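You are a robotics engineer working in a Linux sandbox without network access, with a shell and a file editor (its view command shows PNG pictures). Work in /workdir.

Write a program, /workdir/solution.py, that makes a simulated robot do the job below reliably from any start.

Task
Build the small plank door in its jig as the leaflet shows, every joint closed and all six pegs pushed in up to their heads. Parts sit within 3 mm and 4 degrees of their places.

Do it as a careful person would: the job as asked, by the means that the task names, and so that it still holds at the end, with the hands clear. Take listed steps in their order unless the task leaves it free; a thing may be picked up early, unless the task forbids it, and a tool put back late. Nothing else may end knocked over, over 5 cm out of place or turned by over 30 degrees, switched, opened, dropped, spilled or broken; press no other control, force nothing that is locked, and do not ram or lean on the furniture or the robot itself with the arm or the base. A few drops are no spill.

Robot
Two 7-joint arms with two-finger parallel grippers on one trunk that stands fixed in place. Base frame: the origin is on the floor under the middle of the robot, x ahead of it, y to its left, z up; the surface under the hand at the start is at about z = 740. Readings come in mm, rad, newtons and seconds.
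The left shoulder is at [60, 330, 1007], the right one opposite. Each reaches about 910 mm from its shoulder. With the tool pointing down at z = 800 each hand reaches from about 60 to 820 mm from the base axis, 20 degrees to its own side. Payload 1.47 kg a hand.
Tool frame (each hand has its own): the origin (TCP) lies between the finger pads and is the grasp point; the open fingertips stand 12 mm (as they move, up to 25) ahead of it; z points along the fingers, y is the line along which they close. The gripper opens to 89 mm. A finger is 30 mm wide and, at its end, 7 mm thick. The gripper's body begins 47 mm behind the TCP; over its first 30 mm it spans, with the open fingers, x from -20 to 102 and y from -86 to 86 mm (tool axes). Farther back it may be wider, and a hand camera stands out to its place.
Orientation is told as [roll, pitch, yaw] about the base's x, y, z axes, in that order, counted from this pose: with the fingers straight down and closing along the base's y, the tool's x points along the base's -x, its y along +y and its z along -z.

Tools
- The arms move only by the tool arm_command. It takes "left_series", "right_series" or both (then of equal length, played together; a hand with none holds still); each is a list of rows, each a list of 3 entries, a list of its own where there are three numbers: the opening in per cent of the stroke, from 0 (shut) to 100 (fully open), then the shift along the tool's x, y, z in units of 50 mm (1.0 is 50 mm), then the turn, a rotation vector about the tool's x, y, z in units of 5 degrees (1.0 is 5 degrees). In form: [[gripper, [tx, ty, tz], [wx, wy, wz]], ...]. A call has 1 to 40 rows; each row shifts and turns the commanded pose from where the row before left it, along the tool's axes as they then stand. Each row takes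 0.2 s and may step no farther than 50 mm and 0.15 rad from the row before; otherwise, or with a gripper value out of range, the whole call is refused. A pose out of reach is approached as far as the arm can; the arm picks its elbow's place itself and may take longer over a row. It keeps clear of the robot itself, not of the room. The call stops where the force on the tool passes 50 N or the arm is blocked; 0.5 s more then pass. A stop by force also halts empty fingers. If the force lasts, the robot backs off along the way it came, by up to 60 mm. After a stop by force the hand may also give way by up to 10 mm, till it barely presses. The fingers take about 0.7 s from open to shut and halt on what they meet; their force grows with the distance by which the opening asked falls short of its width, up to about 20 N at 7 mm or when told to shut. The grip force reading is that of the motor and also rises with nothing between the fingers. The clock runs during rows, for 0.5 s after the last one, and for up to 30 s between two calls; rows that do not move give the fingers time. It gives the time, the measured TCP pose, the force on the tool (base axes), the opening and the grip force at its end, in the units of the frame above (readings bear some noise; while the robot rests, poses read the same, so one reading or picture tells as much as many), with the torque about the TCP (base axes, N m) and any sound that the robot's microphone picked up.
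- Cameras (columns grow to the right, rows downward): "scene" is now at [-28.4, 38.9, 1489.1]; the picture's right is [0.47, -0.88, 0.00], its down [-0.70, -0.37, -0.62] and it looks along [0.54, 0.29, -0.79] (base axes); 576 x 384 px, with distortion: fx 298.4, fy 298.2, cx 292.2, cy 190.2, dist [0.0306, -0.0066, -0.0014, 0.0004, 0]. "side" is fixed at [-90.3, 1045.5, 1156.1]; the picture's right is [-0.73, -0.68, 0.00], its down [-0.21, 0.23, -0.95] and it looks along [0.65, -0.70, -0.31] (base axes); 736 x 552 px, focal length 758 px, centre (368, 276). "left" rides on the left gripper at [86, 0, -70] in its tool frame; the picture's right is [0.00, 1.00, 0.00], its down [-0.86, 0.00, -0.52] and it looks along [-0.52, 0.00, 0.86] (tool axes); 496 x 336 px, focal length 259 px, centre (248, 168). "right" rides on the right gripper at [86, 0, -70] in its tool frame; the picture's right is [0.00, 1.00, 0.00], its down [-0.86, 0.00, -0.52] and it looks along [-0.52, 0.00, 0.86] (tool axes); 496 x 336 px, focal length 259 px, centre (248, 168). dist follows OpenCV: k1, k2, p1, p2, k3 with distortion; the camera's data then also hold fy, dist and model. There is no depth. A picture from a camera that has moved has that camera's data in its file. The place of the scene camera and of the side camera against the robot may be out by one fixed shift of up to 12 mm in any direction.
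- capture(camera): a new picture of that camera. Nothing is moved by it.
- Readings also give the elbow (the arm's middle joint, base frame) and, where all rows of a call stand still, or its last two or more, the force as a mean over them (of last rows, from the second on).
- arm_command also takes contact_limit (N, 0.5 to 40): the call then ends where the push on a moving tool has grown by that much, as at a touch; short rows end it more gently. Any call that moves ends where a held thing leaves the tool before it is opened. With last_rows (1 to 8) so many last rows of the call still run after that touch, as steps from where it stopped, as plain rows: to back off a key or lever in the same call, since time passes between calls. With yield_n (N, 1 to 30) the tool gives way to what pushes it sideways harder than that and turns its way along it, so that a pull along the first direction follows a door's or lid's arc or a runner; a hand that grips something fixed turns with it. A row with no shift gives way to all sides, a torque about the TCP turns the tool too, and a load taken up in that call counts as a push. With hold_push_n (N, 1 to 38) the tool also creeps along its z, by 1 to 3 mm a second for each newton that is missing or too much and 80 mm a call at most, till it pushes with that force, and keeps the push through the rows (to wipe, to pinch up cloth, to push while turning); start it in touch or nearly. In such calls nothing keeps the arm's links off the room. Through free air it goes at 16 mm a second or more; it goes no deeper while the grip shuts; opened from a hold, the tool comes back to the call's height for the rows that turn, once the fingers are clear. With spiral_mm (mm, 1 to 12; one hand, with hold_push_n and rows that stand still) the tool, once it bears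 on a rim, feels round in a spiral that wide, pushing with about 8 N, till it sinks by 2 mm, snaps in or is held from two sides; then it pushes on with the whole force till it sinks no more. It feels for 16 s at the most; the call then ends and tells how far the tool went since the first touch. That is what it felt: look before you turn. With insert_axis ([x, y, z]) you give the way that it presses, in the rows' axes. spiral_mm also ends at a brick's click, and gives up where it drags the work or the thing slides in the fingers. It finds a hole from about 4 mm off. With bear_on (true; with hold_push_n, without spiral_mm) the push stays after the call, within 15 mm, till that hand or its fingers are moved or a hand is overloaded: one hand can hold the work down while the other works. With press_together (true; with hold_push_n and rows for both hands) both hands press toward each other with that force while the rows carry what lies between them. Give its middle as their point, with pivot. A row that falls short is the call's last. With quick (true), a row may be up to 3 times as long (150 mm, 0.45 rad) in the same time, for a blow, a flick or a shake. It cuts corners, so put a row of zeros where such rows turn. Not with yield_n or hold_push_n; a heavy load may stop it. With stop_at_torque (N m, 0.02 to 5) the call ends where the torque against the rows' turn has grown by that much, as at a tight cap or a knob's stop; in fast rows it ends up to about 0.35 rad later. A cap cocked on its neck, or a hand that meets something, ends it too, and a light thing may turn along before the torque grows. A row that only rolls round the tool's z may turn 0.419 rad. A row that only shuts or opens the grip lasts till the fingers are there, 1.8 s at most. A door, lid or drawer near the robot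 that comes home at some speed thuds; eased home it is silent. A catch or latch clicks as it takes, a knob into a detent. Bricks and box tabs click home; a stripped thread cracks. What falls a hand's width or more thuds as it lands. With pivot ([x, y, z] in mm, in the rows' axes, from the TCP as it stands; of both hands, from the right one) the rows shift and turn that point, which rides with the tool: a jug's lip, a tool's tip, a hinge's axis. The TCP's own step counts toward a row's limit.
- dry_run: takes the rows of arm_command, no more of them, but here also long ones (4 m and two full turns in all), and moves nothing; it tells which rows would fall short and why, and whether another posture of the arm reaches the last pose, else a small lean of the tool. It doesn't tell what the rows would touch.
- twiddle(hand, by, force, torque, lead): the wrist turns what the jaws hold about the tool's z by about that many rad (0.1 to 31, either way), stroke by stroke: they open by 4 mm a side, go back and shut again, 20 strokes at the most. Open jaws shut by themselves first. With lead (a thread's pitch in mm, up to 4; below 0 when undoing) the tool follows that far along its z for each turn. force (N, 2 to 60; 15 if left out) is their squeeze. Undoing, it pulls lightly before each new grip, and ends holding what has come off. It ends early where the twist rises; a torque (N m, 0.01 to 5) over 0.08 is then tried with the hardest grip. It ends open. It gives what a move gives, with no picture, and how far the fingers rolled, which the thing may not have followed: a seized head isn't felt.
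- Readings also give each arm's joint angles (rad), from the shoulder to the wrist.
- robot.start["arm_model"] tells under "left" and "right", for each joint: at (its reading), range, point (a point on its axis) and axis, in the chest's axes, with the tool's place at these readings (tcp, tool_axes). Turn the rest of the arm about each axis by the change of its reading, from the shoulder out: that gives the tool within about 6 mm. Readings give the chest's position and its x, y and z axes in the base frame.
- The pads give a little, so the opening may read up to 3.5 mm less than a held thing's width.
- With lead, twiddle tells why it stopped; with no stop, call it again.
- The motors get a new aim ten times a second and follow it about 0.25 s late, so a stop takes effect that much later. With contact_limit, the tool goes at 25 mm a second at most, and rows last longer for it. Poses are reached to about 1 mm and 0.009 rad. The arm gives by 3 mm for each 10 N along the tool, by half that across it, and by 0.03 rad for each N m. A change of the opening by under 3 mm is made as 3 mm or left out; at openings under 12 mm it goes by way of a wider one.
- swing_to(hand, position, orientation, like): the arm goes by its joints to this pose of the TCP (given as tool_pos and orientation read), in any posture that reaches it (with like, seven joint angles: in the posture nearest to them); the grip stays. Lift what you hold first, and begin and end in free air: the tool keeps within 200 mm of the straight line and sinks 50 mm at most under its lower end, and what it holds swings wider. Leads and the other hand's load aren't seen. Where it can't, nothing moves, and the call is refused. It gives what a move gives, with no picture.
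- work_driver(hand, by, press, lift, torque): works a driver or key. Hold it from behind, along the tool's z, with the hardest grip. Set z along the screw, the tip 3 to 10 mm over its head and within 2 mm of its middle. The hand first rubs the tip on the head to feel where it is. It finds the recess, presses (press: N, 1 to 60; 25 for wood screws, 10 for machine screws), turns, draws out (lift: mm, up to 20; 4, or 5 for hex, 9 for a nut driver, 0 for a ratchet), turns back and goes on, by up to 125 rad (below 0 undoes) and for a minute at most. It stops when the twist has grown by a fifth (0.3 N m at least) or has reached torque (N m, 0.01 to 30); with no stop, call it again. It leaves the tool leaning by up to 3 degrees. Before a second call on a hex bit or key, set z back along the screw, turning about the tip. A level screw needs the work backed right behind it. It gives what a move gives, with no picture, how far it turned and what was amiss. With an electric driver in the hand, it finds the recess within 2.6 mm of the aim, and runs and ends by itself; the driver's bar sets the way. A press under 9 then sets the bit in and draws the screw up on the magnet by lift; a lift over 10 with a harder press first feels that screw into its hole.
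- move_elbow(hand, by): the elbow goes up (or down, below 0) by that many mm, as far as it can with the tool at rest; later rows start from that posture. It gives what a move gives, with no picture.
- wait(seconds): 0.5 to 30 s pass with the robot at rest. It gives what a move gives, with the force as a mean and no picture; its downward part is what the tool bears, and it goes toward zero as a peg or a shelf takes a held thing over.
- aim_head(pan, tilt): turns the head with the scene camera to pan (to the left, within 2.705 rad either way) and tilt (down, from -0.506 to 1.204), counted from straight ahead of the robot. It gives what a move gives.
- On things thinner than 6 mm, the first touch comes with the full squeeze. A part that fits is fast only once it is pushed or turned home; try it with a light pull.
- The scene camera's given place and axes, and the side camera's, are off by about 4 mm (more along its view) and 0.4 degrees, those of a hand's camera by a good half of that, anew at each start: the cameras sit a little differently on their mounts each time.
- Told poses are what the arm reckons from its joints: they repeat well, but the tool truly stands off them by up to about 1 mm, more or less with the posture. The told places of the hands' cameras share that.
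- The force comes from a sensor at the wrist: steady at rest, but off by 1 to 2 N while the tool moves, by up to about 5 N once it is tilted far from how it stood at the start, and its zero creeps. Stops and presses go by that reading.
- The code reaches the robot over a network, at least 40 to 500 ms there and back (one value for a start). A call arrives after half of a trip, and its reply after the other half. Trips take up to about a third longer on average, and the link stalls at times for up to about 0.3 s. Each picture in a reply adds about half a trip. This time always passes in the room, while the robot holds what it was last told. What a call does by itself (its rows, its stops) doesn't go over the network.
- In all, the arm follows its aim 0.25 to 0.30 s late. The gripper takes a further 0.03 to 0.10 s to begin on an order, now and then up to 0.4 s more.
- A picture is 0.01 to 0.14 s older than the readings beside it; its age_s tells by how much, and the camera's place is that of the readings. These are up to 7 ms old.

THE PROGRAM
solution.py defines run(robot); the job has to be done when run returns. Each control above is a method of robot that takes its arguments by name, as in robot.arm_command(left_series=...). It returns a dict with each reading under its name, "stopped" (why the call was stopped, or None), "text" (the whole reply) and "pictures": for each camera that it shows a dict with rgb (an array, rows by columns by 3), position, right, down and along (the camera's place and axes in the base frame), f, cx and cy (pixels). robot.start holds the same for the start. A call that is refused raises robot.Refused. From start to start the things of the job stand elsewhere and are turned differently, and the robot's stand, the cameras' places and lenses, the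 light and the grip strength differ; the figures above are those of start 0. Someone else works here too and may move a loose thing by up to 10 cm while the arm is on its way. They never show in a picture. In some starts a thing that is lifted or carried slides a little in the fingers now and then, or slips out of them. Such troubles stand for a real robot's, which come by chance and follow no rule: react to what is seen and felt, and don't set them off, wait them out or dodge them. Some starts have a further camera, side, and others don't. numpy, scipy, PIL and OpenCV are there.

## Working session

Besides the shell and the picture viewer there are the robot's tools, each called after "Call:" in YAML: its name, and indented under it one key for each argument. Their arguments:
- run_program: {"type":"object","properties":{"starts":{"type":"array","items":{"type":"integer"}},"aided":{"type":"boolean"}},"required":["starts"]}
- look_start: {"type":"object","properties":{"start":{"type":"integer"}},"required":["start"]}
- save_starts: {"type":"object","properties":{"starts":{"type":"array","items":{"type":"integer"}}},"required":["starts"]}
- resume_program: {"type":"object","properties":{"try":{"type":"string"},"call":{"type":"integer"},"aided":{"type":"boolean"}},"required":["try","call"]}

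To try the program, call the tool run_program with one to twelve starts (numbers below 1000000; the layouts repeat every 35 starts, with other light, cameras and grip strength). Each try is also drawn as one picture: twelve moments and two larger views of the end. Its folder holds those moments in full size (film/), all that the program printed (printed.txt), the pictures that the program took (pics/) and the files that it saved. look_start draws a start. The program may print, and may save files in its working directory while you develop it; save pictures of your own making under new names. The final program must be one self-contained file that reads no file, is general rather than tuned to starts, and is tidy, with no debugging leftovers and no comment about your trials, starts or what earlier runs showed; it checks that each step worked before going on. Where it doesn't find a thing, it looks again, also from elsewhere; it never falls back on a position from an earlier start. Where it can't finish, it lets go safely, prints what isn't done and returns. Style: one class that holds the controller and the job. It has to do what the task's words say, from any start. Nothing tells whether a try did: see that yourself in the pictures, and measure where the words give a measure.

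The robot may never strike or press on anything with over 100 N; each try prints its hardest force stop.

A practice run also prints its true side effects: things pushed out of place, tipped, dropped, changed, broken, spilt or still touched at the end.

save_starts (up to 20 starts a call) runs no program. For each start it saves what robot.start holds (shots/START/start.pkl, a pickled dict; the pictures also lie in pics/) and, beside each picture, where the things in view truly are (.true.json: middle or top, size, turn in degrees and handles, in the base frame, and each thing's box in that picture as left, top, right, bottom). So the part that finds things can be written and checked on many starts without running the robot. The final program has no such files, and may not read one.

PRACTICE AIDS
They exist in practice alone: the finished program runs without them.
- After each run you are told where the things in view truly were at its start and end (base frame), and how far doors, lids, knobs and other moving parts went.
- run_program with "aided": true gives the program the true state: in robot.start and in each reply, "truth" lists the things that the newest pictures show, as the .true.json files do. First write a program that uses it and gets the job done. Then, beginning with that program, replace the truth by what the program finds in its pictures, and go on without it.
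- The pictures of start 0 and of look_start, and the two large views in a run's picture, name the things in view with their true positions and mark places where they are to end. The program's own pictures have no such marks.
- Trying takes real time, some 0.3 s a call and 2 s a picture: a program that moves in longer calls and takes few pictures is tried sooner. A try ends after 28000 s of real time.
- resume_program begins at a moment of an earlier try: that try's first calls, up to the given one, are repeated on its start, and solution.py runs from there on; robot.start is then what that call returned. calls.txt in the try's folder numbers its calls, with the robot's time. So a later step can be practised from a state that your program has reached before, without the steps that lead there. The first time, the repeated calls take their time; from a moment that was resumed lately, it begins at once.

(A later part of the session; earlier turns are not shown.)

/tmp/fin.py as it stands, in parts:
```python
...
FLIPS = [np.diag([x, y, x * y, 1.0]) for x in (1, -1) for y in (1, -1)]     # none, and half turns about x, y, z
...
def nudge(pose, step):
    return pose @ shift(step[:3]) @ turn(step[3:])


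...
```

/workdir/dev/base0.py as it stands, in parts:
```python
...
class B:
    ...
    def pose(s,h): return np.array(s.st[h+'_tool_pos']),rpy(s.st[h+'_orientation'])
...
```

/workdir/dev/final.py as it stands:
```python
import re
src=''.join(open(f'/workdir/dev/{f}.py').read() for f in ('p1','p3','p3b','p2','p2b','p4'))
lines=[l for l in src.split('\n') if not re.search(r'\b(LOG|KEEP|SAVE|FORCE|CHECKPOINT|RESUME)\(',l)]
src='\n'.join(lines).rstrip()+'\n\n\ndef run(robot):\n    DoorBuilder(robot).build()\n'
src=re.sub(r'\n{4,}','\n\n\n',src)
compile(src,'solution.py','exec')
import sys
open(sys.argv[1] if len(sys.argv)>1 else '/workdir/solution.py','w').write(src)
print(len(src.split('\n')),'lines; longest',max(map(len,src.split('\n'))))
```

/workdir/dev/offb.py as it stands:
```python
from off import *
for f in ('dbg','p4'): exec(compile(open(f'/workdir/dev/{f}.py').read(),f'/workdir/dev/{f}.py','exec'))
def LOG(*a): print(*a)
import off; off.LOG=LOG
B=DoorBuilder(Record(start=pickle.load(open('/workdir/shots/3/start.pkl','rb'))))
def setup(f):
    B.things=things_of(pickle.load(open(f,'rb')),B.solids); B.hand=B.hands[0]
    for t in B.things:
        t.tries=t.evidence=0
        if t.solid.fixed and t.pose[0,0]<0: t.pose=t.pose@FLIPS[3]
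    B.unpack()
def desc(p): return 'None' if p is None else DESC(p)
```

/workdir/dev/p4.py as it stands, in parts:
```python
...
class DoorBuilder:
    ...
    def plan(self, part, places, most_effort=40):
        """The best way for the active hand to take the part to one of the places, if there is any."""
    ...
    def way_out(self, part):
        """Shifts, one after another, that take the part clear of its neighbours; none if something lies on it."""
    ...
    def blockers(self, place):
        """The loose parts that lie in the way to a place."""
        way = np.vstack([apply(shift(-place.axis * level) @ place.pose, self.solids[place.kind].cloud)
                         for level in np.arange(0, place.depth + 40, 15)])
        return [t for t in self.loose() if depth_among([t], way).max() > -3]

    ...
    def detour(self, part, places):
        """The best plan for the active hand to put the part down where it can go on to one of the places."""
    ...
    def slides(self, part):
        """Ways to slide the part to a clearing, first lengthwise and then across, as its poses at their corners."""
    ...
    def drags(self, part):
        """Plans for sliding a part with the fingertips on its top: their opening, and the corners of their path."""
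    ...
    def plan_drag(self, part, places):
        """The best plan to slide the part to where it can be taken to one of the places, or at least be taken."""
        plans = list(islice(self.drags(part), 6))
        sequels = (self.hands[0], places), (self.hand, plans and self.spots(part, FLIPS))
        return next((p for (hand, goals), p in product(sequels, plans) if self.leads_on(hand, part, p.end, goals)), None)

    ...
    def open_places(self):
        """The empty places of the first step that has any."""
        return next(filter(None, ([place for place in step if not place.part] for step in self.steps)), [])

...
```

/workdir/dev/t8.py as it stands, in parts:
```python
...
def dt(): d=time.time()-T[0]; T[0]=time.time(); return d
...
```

```bash
cd /workdir/dev; ls -d ../runs/*_start77 ../runs/*_start7 ../runs/*_start42 ../runs/*_start112; for d in ../runs/*_start77 ../runs/*_start112 ../runs/*_start42; do echo $d; grep "PLAN\|BARS\|SETBACK\|PUSH\|missing" $d/log.txt | cut -c1-200| head -6; done; grep " find " $(ls -d ../runs/*_start77|tail -1)/log.txt | head -16; python3 t8.py 42r 112r 7r
```

```text
../runs/008_start7
../runs/018_start42
../runs/019_start77
../runs/022_start112
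../runs/019_start77
  368 missing [] mount [-0.41 -0.59  1.    0.65  2.51 -0.44]
  436 PLAN end rail at [610. 371. 796.] -> [532. 130. 759.] cost 7.2 ease 0.62 w 22/36 pick [ 35. -18. -49.] home [ 40.   0. -90.] short 0 grip [  0. -66.  23.] n21
  471 PLAN stile at [471. 218. 759.] -> [622. 240. 789.] cost -1.7 ease 1.00 w 22/36 pick [  0.   0. -88.] home [ -0.  -0. -90.] short 0 grip [ 0.  0. 12.] n17
  525 PLAN middle rail at [759. 454. 775.] -> [622. 240. 869.] cost 0.2 ease 0.35 w 50/64 pick [   0.   -9. -175.] home [   0.  -80. -180.] short 0 grip [-10.   1.   5.] n25
  575 PLAN end rail at [744. 319. 751.] -> [622.  75. 869.] cost -0.4 ease 0.90 w 40/54 pick [ 0.  0. 83.] home [   0.  -90. -180.] short 0 grip [-16.   0.  -9.] n45
  639 PLAN end rail at [533. 128. 760.] -> [622. 405. 869.] cost -0.0 ease 1.00 w 22/36 pick [-70.   0.  90.] home [20.  0. 90.] short 0 grip [  2. -18.  64.] n40
../runs/022_start112
  325 missing [] mount [-2.02  0.27  1.85  3.92 -0.37 -1.17] [-0.    1.23  0.14 -0.61  0.68  1.79 -0.02]
  347 PLAN end rail at [610. 371. 796.] -> [482. 730. 760.] cost 4.3 ease 0.78 w 22/36 pick [  9. -37. 121.] home [ 5. -9. 30.] short 0 grip [14.  8. 12.] n27
  398 PLAN stile at [471. 219. 760.] -> [622. 240. 790.] cost -1.7 ease 1.00 w 22/36 pick [ 0. -0. 92.] home [ 0.  0. 90.] short 0 grip [ 0.  0. 12.] n17
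  450 PLAN middle rail at [759. 455. 775.] -> [622. 240. 870.] cost 0.2 ease 0.34 w 50/64 pick [   1.   -9. -175.] home [   0.  -80. -180.] short 0 grip [-10.   0.   4.] n25
  508 PLAN end rail at [745. 319. 751.] -> [623.  75. 870.] cost -0.4 ease 0.90 w 40/54 pick [-0.  0. 83.] home [   0.  -90. -180.] short 0 grip [-16.   0. -10.] n45
  569 PLAN end rail at [481. 730. 760.] -> [622. 405. 870.] cost 0.7 ease 0.56 w 22/36 pick [ 21. -34.  30.] home [ 50.   0. -90.] short 0 grip [ -0. -15.  47.] n51
../runs/018_start42
  371 missing [] mount [ 0.51 -0.06 -3.95  1.25  4.44  1.04]
  400 PUSH end rail [610.44 370.71 796.02] [array([600.55, 381.58, 886.47]), array([600.55, 381.58, 836.47]), array([600.55, 381.58, 836.47]), array([529.84, 394.6 , 836.47])] [-17.46  -6.76  21.18] [
  428 PLAN stile at [472. 219. 760.] -> [623. 240. 789.] cost -1.7 ease 1.00 w 22/36 pick [ 0. -0. 92.] home [ -0.  -0. -90.] short 0 grip [ 0.  0. 12.] n38
  540 SETBACK the stile doesn't enter its place
  570 SETBACK the stile isn't where it was
  625 PLAN end rail at [608. 399. 803.] -> [483. 730. 750.] cost -0.0 ease 0.77 w 40/54 pick [-1.  0. 92.] home [ 0. -0. 30.] short 0 grip [ 0.  0. 15.] n23
  112   find jig 0.57 0.57 [621.96 239.81 740.54]
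  116   find stand 0.68 0.68 [621.67 539.93 740.07]
  124   find peg block 0.61 0.61 [477.94 -80.3  739.93]
  132   find peg block 0.60 0.60 [477.87 540.35 740.02]
  183   find jig 0.61 0.61 [622.37 240.07 739.36]
  188   find stand 0.72 0.72 [622.4  540.36 739.18]
  196   find peg block 0.62 0.62 [478.6  -79.64 739.66]
  205   find peg block 0.61 0.61 [478.51 540.78 739.55]
  233   find full rack 0.67 0.67 [622.45 -79.78 739.17]
  245   find leaflet 0.55 0.55 [820.87 394.25 740.14]
  260   find stile 0.76 0.76 [471.89 218.54 759.06]
  275   find stile 0.74 0.74 [404.39 147.08 758.48]
  295   find middle rail 0.63 0.63 [760.25 454.25 773.48]
  320   find end rail 0.70 0.70 [610.24 370.22 795.89]
  341   find end rail 0.72 0.72 [744.76 319.   750.4 ]

== 42r [623. 240.] 
  ASIDE left end rail at [611. 371. 796.] -> [465. 744. 759.] cost 5.0 ease 0.36 w 22/36 pick [ 9. -37. -59.] home [ 9. -5. -120.] short 0 grip [ 8. 14. 12.] n24 (2s) s0.70/0(0s) 
  middle rail at [761. 455. 774.] -> [623. 240. 869.] cost 0.2 ease 0.35 w 50/64 pick [ 0. -9. -175.] home [ 0. -80. -180.] short 0 grip [-10. -0. 4.] n25 (1s) 
  end rail at [746. 320. 750.] -> [623. 75. 869.] cost -0.3 ease 0.91 w 40/54 pick [-0. -1. 83.] home [ 0. -90. -180.] short 0 grip [-15. -0. -10.] n45 (1s) 
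  end rail at [465. 744. 759.] -> [623. 405. 869.] cost 0.4 ease 0.51 w 22/36 pick [ 61. -35. -120.] home [20. 0. 90.] short 0 grip [ 0. -17. 63.] n40 (1s) 
== 112r [622. 240.] 
  ASIDE left end rail at [610. 371. 796.] -> [483. 685. 760.] cost 4.3 ease 1.00 w 22/36 pick [ 9. -37. 121.] home [ 5. -9. 30.] short 0 grip [14. 8. 12.] n27 (2s) s1.00/0(0s) 
  middle rail at [760. 455. 774.] -> [622. 240. 870.] cost 0.2 ease 0.34 w 50/64 pick [ -0. -9. -175.] home [ 0. -80. -180.] short 0 grip [-10. -0. 4.] n25 (1s) 
  end rail at [745. 320. 751.] -> [623. 75. 870.] cost -0.3 ease 0.92 w 40/54 pick [-0. -1. 83.] home [ 0. -90. -180.] short 0 grip [-15. -0. -10.] n45 (1s) 
  end rail at [483. 685. 760.] -> [622. 405. 870.] cost 0.4 ease 0.70 w 22/36 pick [ 20. -35. 30.] home [ 50. 0. -90.] short 0 grip [ 0. -15. 46.] n51 (2s) Traceback (most recent call last):
  File "/workdir/dev/t8.py", line 23, in <module>
    setup(sorted(glob.glob(f'../runs/*_start{s.rstrip("r")}/things.pkl'))[-1]); print('\n==',s,B.jig.pose[:2,3].round(),end=' ')
          ~~~~~~~~~~~~~~~~~~~~~~~~~~~~~~~~~~~~~~~~~~~~~~~~~~~~~~~~~~~~~~~^^^^
IndexError: list index out of range
```

```bash
cd /workdir/dev; cat > t43.py <<'E'
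from t8 import *
setup(sorted(glob.glob(f'../runs/*_start{sys.argv[1]}/things.pkl'))[-1])
pl=B.open_places(); bl=B.blockers(pl[0]); print([(t.solid.name,t.pose[:3,3]) for t in bl])
part=bl[0]
print('way_out',B.way_out(part))
for k in range(4):
    spots=B.spots(part,FLIPS); print(len(spots), [ (round(s.price,1), s.pose[:2,3].round()) for s in spots[:20:2]])
    for eff in (20,60):
        p=B.plan(part,spots,eff); print(eff,desc(p),dt())
print('slides',len(list(islice(B.slides(part),16))), 'drags', len(list(islice(B.drags(part),6))), dt())
print(B.plan_drag(part,()))
E
python3 t43.py 77; cat p3.py
```

```text
[('end rail', array([609.51, 369.13, 793.3 ]))]
way_out [array([0., 0., 0.]), array([ 0.,  0., 75.])]
20 [(np.float64(1.7), array([464., 743.])), (np.float64(1.9), array([464., 743.])), (np.float64(2.1), array([514., 743.])), (np.float64(2.3), array([514., 743.])), (np.float64(2.3), array([514., 743.])), (np.float64(2.4), array([564., 743.])), (np.float64(2.6), array([464., 743.])), (np.float64(2.7), array([564., 643.])), (np.float64(2.8), array([564., 743.])), (np.float64(3.0), array([564., 693.]))]
20 None 5.634753227233887
60 None 13.311426877975464
20 [(np.float64(1.4), array([448., 708.])), (np.float64(1.7), array([499., 658.])), (np.float64(1.7), array([448., 758.])), (np.float64(2.1), array([548., 708.])), (np.float64(2.1), array([498., 758.])), (np.float64(2.2), array([548., 758.])), (np.float64(2.4), array([548., 758.])), (np.float64(2.5), array([599., 658.])), (np.float64(2.5), array([498., 758.])), (np.float64(2.6), array([548., 708.]))]
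20 None 5.193275690078735
60 None 12.752110719680786
20 [(np.float64(1.7), array([528., 677.])), (np.float64(2.0), array([528., 727.])), (np.float64(2.1), array([578., 677.])), (np.float64(2.3), array([478., 727.])), (np.float64(2.4), array([528., 777.])), (np.float64(2.4), array([528., 777.])), (np.float64(2.5), array([478., 777.])), (np.float64(2.7), array([578., 727.])), (np.float64(2.8), array([628., 627.])), (np.float64(2.9), array([528., 777.]))]
20 None 4.970318078994751
60 None 12.858552694320679
20 [(np.float64(1.5), array([451., 709.])), (np.float64(1.7), array([501., 659.])), (np.float64(1.7), array([451., 759.])), (np.float64(2.1), array([551., 709.])), (np.float64(2.1), array([501., 759.])), (np.float64(2.2), array([551., 759.])), (np.float64(2.4), array([551., 759.])), (np.float64(2.5), array([601., 659.])), (np.float64(2.5), array([551., 759.])), (np.float64(2.6), array([551., 709.]))]
20 None 5.741744518280029
60 None 15.05543828010559
slides 0 drags 0 0.6013388633728027
None
# ---------------------------------------------------------------- the parts

SIDES = (-1, 1)
HOLE_RADIUS = 4.5
BOARD_SLOTS = [(x, 0, 41) for x in (-60, -20, 20, 60)]
PEG_SLOTS = [(-8, y, 27) for y in (-38, 0, 38)]
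ROLLS = [turn(X * angle) for angle in (0, -0.5, 0.5)]
JOINTS = (-165.0, 0.0, 165.0)       # along a stile


HANDLES = {                         # where a part can be held: a box, the axis across which, and how unwelcome
    "stile": [(block(22, 400, 40), 0, 0), (block(22, 400, 40), 2, 0.5)],
    "end rail": [(block(22, 40, 120), 1, 0), (block(22, 40, 120), 0, 0.2), (block(7.8, 25.8, 196), 1, 0.5)],
    "middle rail": [(block(22, 50, 120), 1, 0), (block(22, 50, 120), 0, 0.2), (block(7.8, 35.8, 196), 1, 0.5)],
    "board": [(block(8, 30, 64), 0, 0), (block(8, 130, 64), 0, 1),
              (block(5.8, 50, 66), 2, 0.5), (block(5.8, 100, 66), 2, 2)],
    "peg": [(block((-22, -8), 12, 12), 1, 0)],
}


def stile_solid():
    pieces = [block((4.3 * s, 11 * s), 400, 40) for s in SIDES]
    pieces += [block(8.6, (178.3 * s, 200 * s), 40) for s in SIDES]
    pieces += [block(8.6, (18.3 * s, 151.7 * s), (-20, 13)) for s in SIDES]
    return make_solid("stile", pieces, [np.array([11.0 * s, y, -3]) for s in SIDES for y in JOINTS])


def rail_solid(name, width, core):
    pieces = [block((4.6 * s, 11 * s), width, 120) for s in SIDES] + [block(9.2, core, 120)]
    pieces.append(np.r_[block(7.8, width - 14.2, 192), block(4.5, width - 18, 198)])
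    return make_solid(name, pieces, [np.array([3.9 * s, 0, 83.0 * t]) for s in SIDES for t in SIDES])


def jig_solid():
    pieces = [block(84, 444, (0, 14)), block(23, 402, (14, 30))]
    pieces += [np.r_[block((11.5 * s, 28 * s), (63 * t, 113 * t), (14, 49)),
                     block((14.5 * s, 28 * s), (63 * t, 113 * t), (54, 54))] for s in SIDES for t in SIDES]
    pieces += [np.r_[block(32, (200.7 * t, 218 * t), (14, 47)), block(32, (203.7 * t, 218 * t), (52, 52))]
               for t in SIDES]
    return make_solid("jig", pieces)


def make_solids():
    rack = [block(156, 100, (0, 8))] + [block(np.clip((x - 15.2, x + 15.2), -75, 75), 90, (8, 24))
                                        for x in (-80, -40, 0, 40, 80)]
    shank = [(x, radius * np.cos(a), radius * np.sin(a))
             for x, radius in ((-8, 4), (18, 4), (22, 2.6)) for a in np.radians(np.arange(15, 360, 30))]
    solids = [
        stile_solid(), jig_solid(), rail_solid("end rail", 40, (-20, 13)), rail_solid("middle rail", 50, 36),
        make_solid("board", [np.r_[block(8, 129, 63), block(5, 132, 66)]]),
        make_solid("peg", [block((-22, -8), 11.5, 11.5), np.array(shank)], spacing=1.8),
        make_solid("peg block", [block(32, 116, (6, 42)), block(40, 116, (0, 6))]),
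        make_solid("stand", [block(164, 72, (0, 6)), block(148, 56, (6, 46))]),
        make_solid("rack", rack),
        make_solid("full rack", rack + [block(8, 132, 66) + slot for slot in BOARD_SLOTS]),
        make_solid("leaflet", [np.r_[block((0, 190), 420, (0, 0)), block((148, 150), 420, (258, 258))]], spacing=6),
    ]
    for s in solids:
        s.fixed = s.name not in HANDLES
        s.wooden = {"leaflet": 0, "full rack": 0.7, "board": 0.3}.get(s.name, 1)
        s.boxes = s.pieces if s.fixed else [block(*zip(s.low, s.high))]
        s.doubts = {"stile": FLIPS[:2], "end rail": FLIPS[:2], "peg": ROLLS}.get(s.name, FLIPS[:1])
        s.core = s.inner
        if s.name == "peg":
            s.inner = (s.skin[:, :3] - 1.5 * s.skin[:, 3:])[::2]
            s.core = s.inner[s.inner[:, 0] < -11]
        if "rail" in s.name:
            s.boxes = [block(22, 2 * s.high[1], 120)]
        if s.name == "board":       # its chamfers show as single edges
            s.edges = make_solid(s.name, [block(7.3, 130.6, 64.6)]).edges
        if s.name == "leaflet":
            s.boxes = [block((0, 190), 420, (0, 1))]
        s.grips = [grip for handle in HANDLES.get(s.name, ()) for grip in make_grips(s, *handle)]
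    return {solid.name: solid for solid in solids}


def make_grips(solid, box, axis, price):
    """Holds on a box across one axis: for each way to turn the tool, its poses in the solid's axes and their faults."""
    low, high = box.min(0), box.max(0)
    width, across = (high - low)[axis], np.roll(np.eye(3), -axis, axis=0)
    ticks = [np.linspace(a - 10, b + 10, 15) if b - a < 70 else np.linspace(a, b, 13) for a, b in zip(low, high)]
    ticks[axis] = [(low + high)[axis] / 2]
    tips = np.array(list(product(*ticks)))
    pad = np.array(list(product(np.arange(-14, 15, 2), [0], np.arange(-29, 0, 2))))
    weight = 7e-6 * sum(ConvexHull(piece).volume for piece in solid.pieces)
    for side, angle in product(SIDES, np.radians(np.arange(0, 360, 10))):
        ahead = np.cos(angle) * across[1] + np.sin(angle) * across[2]
        tool = frame(np.cross(side * across[0], ahead), side * across[0], ahead, np.zeros(3))
        spots = tips[:, None] + apply(tool, pad)
        touching = ((spots >= low) & (spots <= high)).all(2)
        count = touching.sum(1)
        middle = touching @ pad / np.maximum(count, 1)[:, None]
        radius = np.sqrt(np.abs(touching @ np.square(pad).sum(1) / np.maximum(count, 1) - np.square(middle).sum(1)) + 1)
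        fault = price + 60 / np.maximum(count, 1) + weight * norm(tips + apply(tool, middle), axis=1) / (13 * radius)
        fault += np.maximum(depth_in(solid, tips + apply(tool, MOUNT[:3, 3] - fingertip(width) * Z)) + 40, 0) / 15
        order = [i for i in np.argsort(fault) if count[i] >= 18 and fault[i] < 5]
        yield Record(tool=tool, width=width, origins=tips[order] - fingertip(width) * ahead, faults=fault[order])


# ---------------------------------------------------------------- the hand

OPEN = 88.8
LENS = 0.544                        # the camera's lean toward the fingers
MOUNT = frame(Y, [-np.cos(LENS), 0, -np.sin(LENS)], [-np.sin(LENS), 0, np.cos(LENS)], [86, 0, -70])


def fingertip(width):
    """How far the fingertips stand ahead of the TCP at this opening."""
    return np.interp(width, (0, 22, 40, 50, 62, 75, 89), (24.2, 25, 24, 22.8, 20.5, 17, 12))


@lru_cache(256)
def hand_boxes(width):
    """The gripper, its camera and the wrist as boxes (low and high corner) in tool axes."""
    tip, half = fingertip(width), width / 2
    finger = [((-15, half, tip - 18), (15, half + 7, tip)),
              ((-15, half, tip - 48), (15, half + 13, tip - 18)),
              ((-15, half - 4, tip - 58), (15, half + 28, tip - 45)),
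              ((-12, half - 10, tip - 100), (12, min(half + 52, 87), tip - 55))]
    body = [((-26, -52, -90), (26, 52, -47)), ((-35, -50, -150), (35, 50, -90)),
            ((-57, -18, -119), (-30, 18, -83)), ((-46, -52, -290), (46, 52, -150)),
            ((72, -22, -102), (106, 22, -64)), ((30, -10, -128), (80, 10, -92))]
    return np.sort(np.r_[finger, np.multiply(finger, (1, -1, 1)), body], axis=1)


def hand_extent(pose, width, direction):
    """How far the hand reaches in a direction of the base frame."""
    return (hand_boxes(width) * (direction @ pose[:3, :3])).max(1).sum(1).max() + direction @ pose[:3, 3]


def touching(pose, width, direction, spot):
    """The pose shifted so that the fingertips, coming in that direction, just touch the spot."""
    corners = apply(pose, block(30, width + 14, (0, fingertip(width))))
    ahead = corners @ direction
    return shift(spot - corners[ahead > ahead.max() - 1].mean(0)) @ pose


def hand_room(pose, width, cloud, most=8):
    """How far the hand keeps off the points, up to the most that matters."""
    low, high = hand_boxes(width).transpose(1, 2, 0)[..., None]
    x, y, z = local = pose[:3, :3].T @ cloud.T - (pose[:3, 3] @ pose[:3, :3])[:, None]
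    near = (np.abs(x) < 15 + most) & (z < 25 + most) | (np.abs(x - 25) < 82 + most) & (z < most - 47)
    local = local[:, None, near & (np.abs(y) < 87 + most)]
    return np.maximum(low - local, local - high).max(0).min(initial=most)
```

```bash
cd /workdir/dev; cat > t44.py <<'E'
from t8 import *
setup(sorted(glob.glob(f'../runs/*_start{sys.argv[1]}/things.pkl'))[-1])
pl=B.open_places(); part=B.blockers(pl[0])[0]; p0=part.pose.copy(); print(p0)
rng=np.random.default_rng(1)
for k in range(10):
    part.pose=nudge(p0,rng.normal(size=6)*(0.8,0.8,0.8,0.01,0.01,0.02))
    p=B.detour(part,()); print(' '.join(desc(p).split()),'%.0f'%dt(), 'slides',len(list(islice(B.slides(part),16))), 'drags', len(list(islice(B.drags(part),6))),flush=True)
E
python3 t44.py 112 > /tmp/a.txt & python3 t44.py 77 > /tmp/b.txt; wait; cat /tmp/a.txt /tmp/b.txt
```

```text
[[ -0.65  -0.67  -0.35 610.06]
 [ -0.47   0.     0.88 370.81]
 [ -0.59   0.74  -0.32 796.13]
 [  0.     0.     0.     1.  ]]
end rail at [609. 371. 796.] -> [464. 744. 760.] cost 4.5 ease 1.00 w 22/36 pick [ 10. -36. 122.] home [ 9. -5. 60.] short 0 grip [ 8. 14. 12.] n24 2 slides 0 drags 0
end rail at [610. 371. 797.] -> [454. 741. 760.] cost 4.3 ease 1.00 w 22/36 pick [ 9. -37. 121.] home [ 9. -5. 60.] short 0 grip [ 8. 14. 12.] n24 2 slides 0 drags 0
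end rail at [611. 371. 797.] -> [528. 689. 760.] cost 4.8 ease 0.52 w 22/36 pick [ 9. -38. 121.] home [ -0. -10. -0.] short 0 grip [16. 0. 12.] n48 3 slides 0 drags 0
end rail at [611. 371. 796.] -> [519. 680. 760.] cost 4.5 ease 1.00 w 22/36 pick [ 9. -36. 122.] home [ -0. 10. 180.] short 0 grip [-16. 0. 12.] n24 2 slides 0 drags 0
end rail at [613. 372. 796.] -> [491. 699. 760.] cost 4.8 ease 0.42 w 22/36 pick [ 9. -37. -59.] home [ 5. -9. -150.] short 0 grip [14. 8. 12.] n27 2 slides 0 drags 0
end rail at [610. 370. 795.] -> [452. 714. 760.] cost 4.3 ease 1.00 w 22/36 pick [ 8. -37. 121.] home [ -9. 5. -120.] short 0 grip [ -8. -14. 12.] n34 2 slides 0 drags 0
end rail at [611. 371. 795.] -> [483. 714. 760.] cost 4.4 ease 0.86 w 22/36 pick [ 10. -38. 121.] home [ 5. -9. 30.] short 0 grip [14. 8. 12.] n27 2 slides 0 drags 0
end rail at [611. 371. 796.] -> [455. 755. 760.] cost 4.3 ease 1.00 w 22/36 pick [ 10. -38. 121.] home [ 9. -5. 60.] short 0 grip [ 8. 14. 12.] n25 2 slides 0 drags 0
end rail at [609. 371. 796.] -> [452. 742. 760.] cost 4.6 ease 0.43 w 22/36 pick [ 10. -37. -58.] home [ 9. -5. -120.] short 0 grip [ 8. 14. 12.] n24 2 slides 0 drags 0
end rail at [610. 371. 795.] -> [490. 700. 760.] cost 4.3 ease 1.00 w 22/36 pick [ 10. -38. 121.] home [ -5. 9. -150.] short 0 grip [-14. -8. 12.] n30 2 slides 0 drags 0
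[[ -0.5   -0.8   -0.34 609.51]
 [ -0.46  -0.09   0.88 369.13]
 [ -0.73   0.6   -0.33 793.3 ]
 [  0.     0.     0.     1.  ]]
None 6 slides 0 drags 0
None 6 slides 0 drags 0
None 6 slides 0 drags 0
end rail at [610. 369. 794.] -> [520. 680. 750.] cost 2.5 ease 0.64 w 40/54 pick [-69. 13. 120.] home [ 0. -40. -180.] short 0 grip [ 5. 0. 24.] n29 5 slides 0 drags 0
None 6 slides 8 drags 0
None 6 slides 0 drags 0
end rail at [611. 370. 793.] -> [496. 675. 750.] cost 6.5 ease 0.05 w 40/47 pick [-58. 18. 115.] home [ 0. -30. -180.] short 0 grip [-2. 0. 24.] n28 6 slides 2 drags 0
end rail at [610. 369. 793.] -> [447. 718. 750.] cost 3.0 ease 0.13 w 40/47 pick [-59. 18. 115.] home [-26. 15. 60.] short 0 grip [ 1. 2. 24.] n26 6 slides 0 drags 0
None 5 slides 0 drags 0
None 5 slides 0 drags 0
```

```bash
cd /workdir; python3 dev/final.py; awk 'length>120{print FILENAME": "FNR": "length}' solution.py; python3 -m pyflakes solution.py 2>&1 | head; sed -n 1,165p solution.py
```

```text
1774 lines; longest 132
solution.py: 578: 121
solution.py: 1142: 122
solution.py: 1217: 125
solution.py: 1269: 127
solution.py: 1345: 132
solution.py: 1387: 121
solution.py: 1408: 123
solution.py: 1489: 121
solution.py: 1498: 121
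python3.13: No module named pyflakes
"""Builds the small plank door in its jig: stile, rails, boards, top stile, pegs.

Lengths are in mm, angles in rad, and poses are 4 x 4 matrices in the base frame. Each thing is
modelled as it stands in the finished door: x through the door, y along the jig, z up.
"""
from bisect import bisect_left
from contextlib import suppress
from functools import lru_cache
from heapq import heappop, heappush
from itertools import combinations, islice, permutations, product
from types import SimpleNamespace as Record

import cv2
import numpy as np
from scipy.spatial import ConvexHull, cKDTree
from scipy.spatial.transform import Rotation

X, Y, Z = np.eye(3)
norm = np.linalg.norm
FLIPS = [np.diag([x, y, x * y, 1.0]) for x in (1, -1) for y in (1, -1)]     # none, and half turns about x, y, z


# ---------------------------------------------------------------- poses

def shift(*offset):
    pose = np.eye(4)
    pose[:3, 3] = np.ravel(offset)
    return pose


def turn(vector):
    pose = np.eye(4)
    pose[:3, :3] = cv2.Rodrigues(np.asarray(vector, float))[0]
    return pose


def frame(x, y, z, origin):
    pose = np.eye(4)
    pose[:3] = np.column_stack([x, y, z, origin])
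    return pose


def inverse(pose):
    return frame(*pose[:3, :3], -pose[:3, 3] @ pose[:3, :3])


def apply(pose, points):
    return np.asarray(points) @ pose[:3, :3].T + pose[:3, 3]


def unit(vector):
    return vector / np.maximum(norm(vector, axis=-1, keepdims=True), 1e-9)


def offset(a, b):
    """Shift and turn that lead from pose a to pose b, in a's axes."""
    step = inverse(a) @ b
    return np.r_[step[:3, 3], Rotation.from_matrix(step[:3, :3]).as_rotvec()]


def nudge(pose, step):
    return pose @ shift(step[:3]) @ turn(step[3:])


def heading(vector):
    return np.arctan2(vector[1], vector[0])


def upright(pose):
    """The pose rolled about its x axis till its y axis is level."""
    y = unit(np.cross(Z, pose[:3, 0]) + 1e-3 * pose[:3, 1])
    return frame(pose[:3, 0], y, np.cross(pose[:3, 0], y), pose[:3, 3])


def placed(pose, origin):
    return frame(*pose[:3, :3].T, origin)


# ---------------------------------------------------------------- solids

def block(*spans):
    """Corners of a box; each span is (from, to), or a length centred on zero."""
    return np.array(list(product(*[s if np.ndim(s) else (-s / 2, s / 2) for s in spans])), float)


def depth_in(solid, points):
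    """How far points, in the solid's axes, lie inside it; below zero outside."""
    x, y, z = ((solid.high - solid.low) / 2 - np.abs(points - (solid.high + solid.low) / 2)).T
    depth = np.minimum(np.minimum(x, y), z)
    near = depth > -15
    depth[near] = -(solid.normals @ points[near].T + solid.levels[:, None]).reshape(*solid.layout, -1).max(1).min(0)
    return depth


def piece_faces(corners):
    equations = ConvexHull(corners).equations
    return equations[np.unique(equations.round(4) + 0.0, axis=0, return_index=True)[1]]


def piece_edges(corners, faces, spacing):
    """Rows of point, direction and the two face normals along the edges of a convex piece."""
    on_face = np.abs(corners @ faces[:, :3].T + faces[:, 3]) < 1e-4
    for i, j in combinations(range(len(faces)), 2):
        ends = corners[on_face[:, i] & on_face[:, j]]
        if len(ends) >= 2:
            direction = unit(np.cross(faces[i, :3], faces[j, :3]))
            a, b = ends[np.argsort(ends @ direction)[[0, -1]]]
            count = int(round(norm(b - a) ** 0.75 * 2 / spacing))
            for k in range(count):
                yield np.r_[a + (b - a) * (k + 0.5) / count, direction, faces[i, :3], faces[j, :3]]


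def piece_skin(corners, faces, spacing):
    """Rows of point and normal spread over the faces of a convex piece."""
    for face in faces:
        u = unit(np.cross(face[:3], np.eye(3)[np.argmin(np.abs(face[:3]))]))
        axes = np.array([u, np.cross(face[:3], u)])
        flat = corners[np.abs(corners @ face[:3] + face[3]) < 1e-4] @ axes.T
        ticks = [np.linspace(a, b, 2 * max(1, round((b - a) / spacing)) + 1)[1::2]
                 for a, b in zip(flat.min(0), flat.max(0))]
        points = np.stack(np.meshgrid(*ticks), -1).reshape(-1, 2) @ axes - face[:3] * face[3]
        points = points[(points @ faces[:, :3].T + faces[:, 3]).max(1) < 1e-3]
        yield np.c_[points, np.tile(face[:3], (len(points), 1))]


def make_solid(name, pieces, holes=(), spacing=4.0):
    """A union of convex pieces with its visible edges and skin; holes are rims on faces across x."""
    faces = [piece_faces(p) for p in pieces]
    most = max(map(len, faces))
    planes = np.vstack([f[np.arange(most) % len(f)] for f in faces])
    corners = np.vstack(pieces)
    solid = Record(name=name, pieces=pieces, normals=planes[:, :3], levels=planes[:, 3],
                   layout=(len(pieces), most), low=corners.min(0), high=corners.max(0))
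    edges = np.array([e for p, f in zip(pieces, faces) for e in piece_edges(p, f, spacing)])
    across = np.cross(edges[:, 3:6], edges[:, 6:9])
    filled = np.mean([depth_in(solid, edges[:, :3] + 0.1 * (np.cos(a) * edges[:, 6:9] + np.sin(a) * across)) > 0
                      for a in (np.arange(24) + 0.5) * np.pi / 12], axis=0)
    edges = np.c_[edges, filled][(np.abs(filled - 0.5) > 0.03) & (filled < 0.9)]
    rims = [np.r_[c + HOLE_RADIUS * (np.cos(a) * Y + np.sin(a) * Z), np.cos(a) * Z - np.sin(a) * Y,
                  np.sign(c[0]) * X, np.sign(c[0]) * X, 0.25]
            for c in holes for a in np.arange(10) * np.pi / 5]
    solid.edges = np.vstack([edges, *rims])
    skin = np.vstack([s for p, f in zip(pieces, faces) for s in piece_skin(p, f, 1.6 * spacing)])
    solid.skin = skin[depth_in(solid, skin[:, :3] + 0.1 * skin[:, 3:]) < 0]
    solid.inner = (solid.skin[:, :3] - 3 * solid.skin[:, 3:])[::3]
    solid.cloud = np.vstack([corners, edges[:, :3], solid.skin[:, :3]])
    return solid


def hides(solid, eye, points, slack=0.05):
    """Which of the sight lines from the eye to the points, all in the solid's axes, it cuts."""
    rays = points - eye
    rays[np.abs(rays) < 1e-9] = 1e-9
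    a, b = (solid.low + slack - eye) / rays, (solid.high - slack - eye) / rays
    cut = np.maximum(np.minimum(a, b).max(1), 0) < np.minimum(np.maximum(a, b).min(1), 1)
    if cut.any():
        rate = (solid.normals @ rays[cut].T + 3e-10).reshape(*solid.layout, -1)
        at = -(solid.normals @ eye + solid.levels + slack).reshape(*solid.layout, 1) / rate
        enter = np.maximum(np.where(rate < 0, at, 0).max(1), 0)
        cut[cut] = (enter < np.minimum(np.where(rate > 0, at, 1).min(1), 1)).any(0)
    return cut


# ---------------------------------------------------------------- the parts
```

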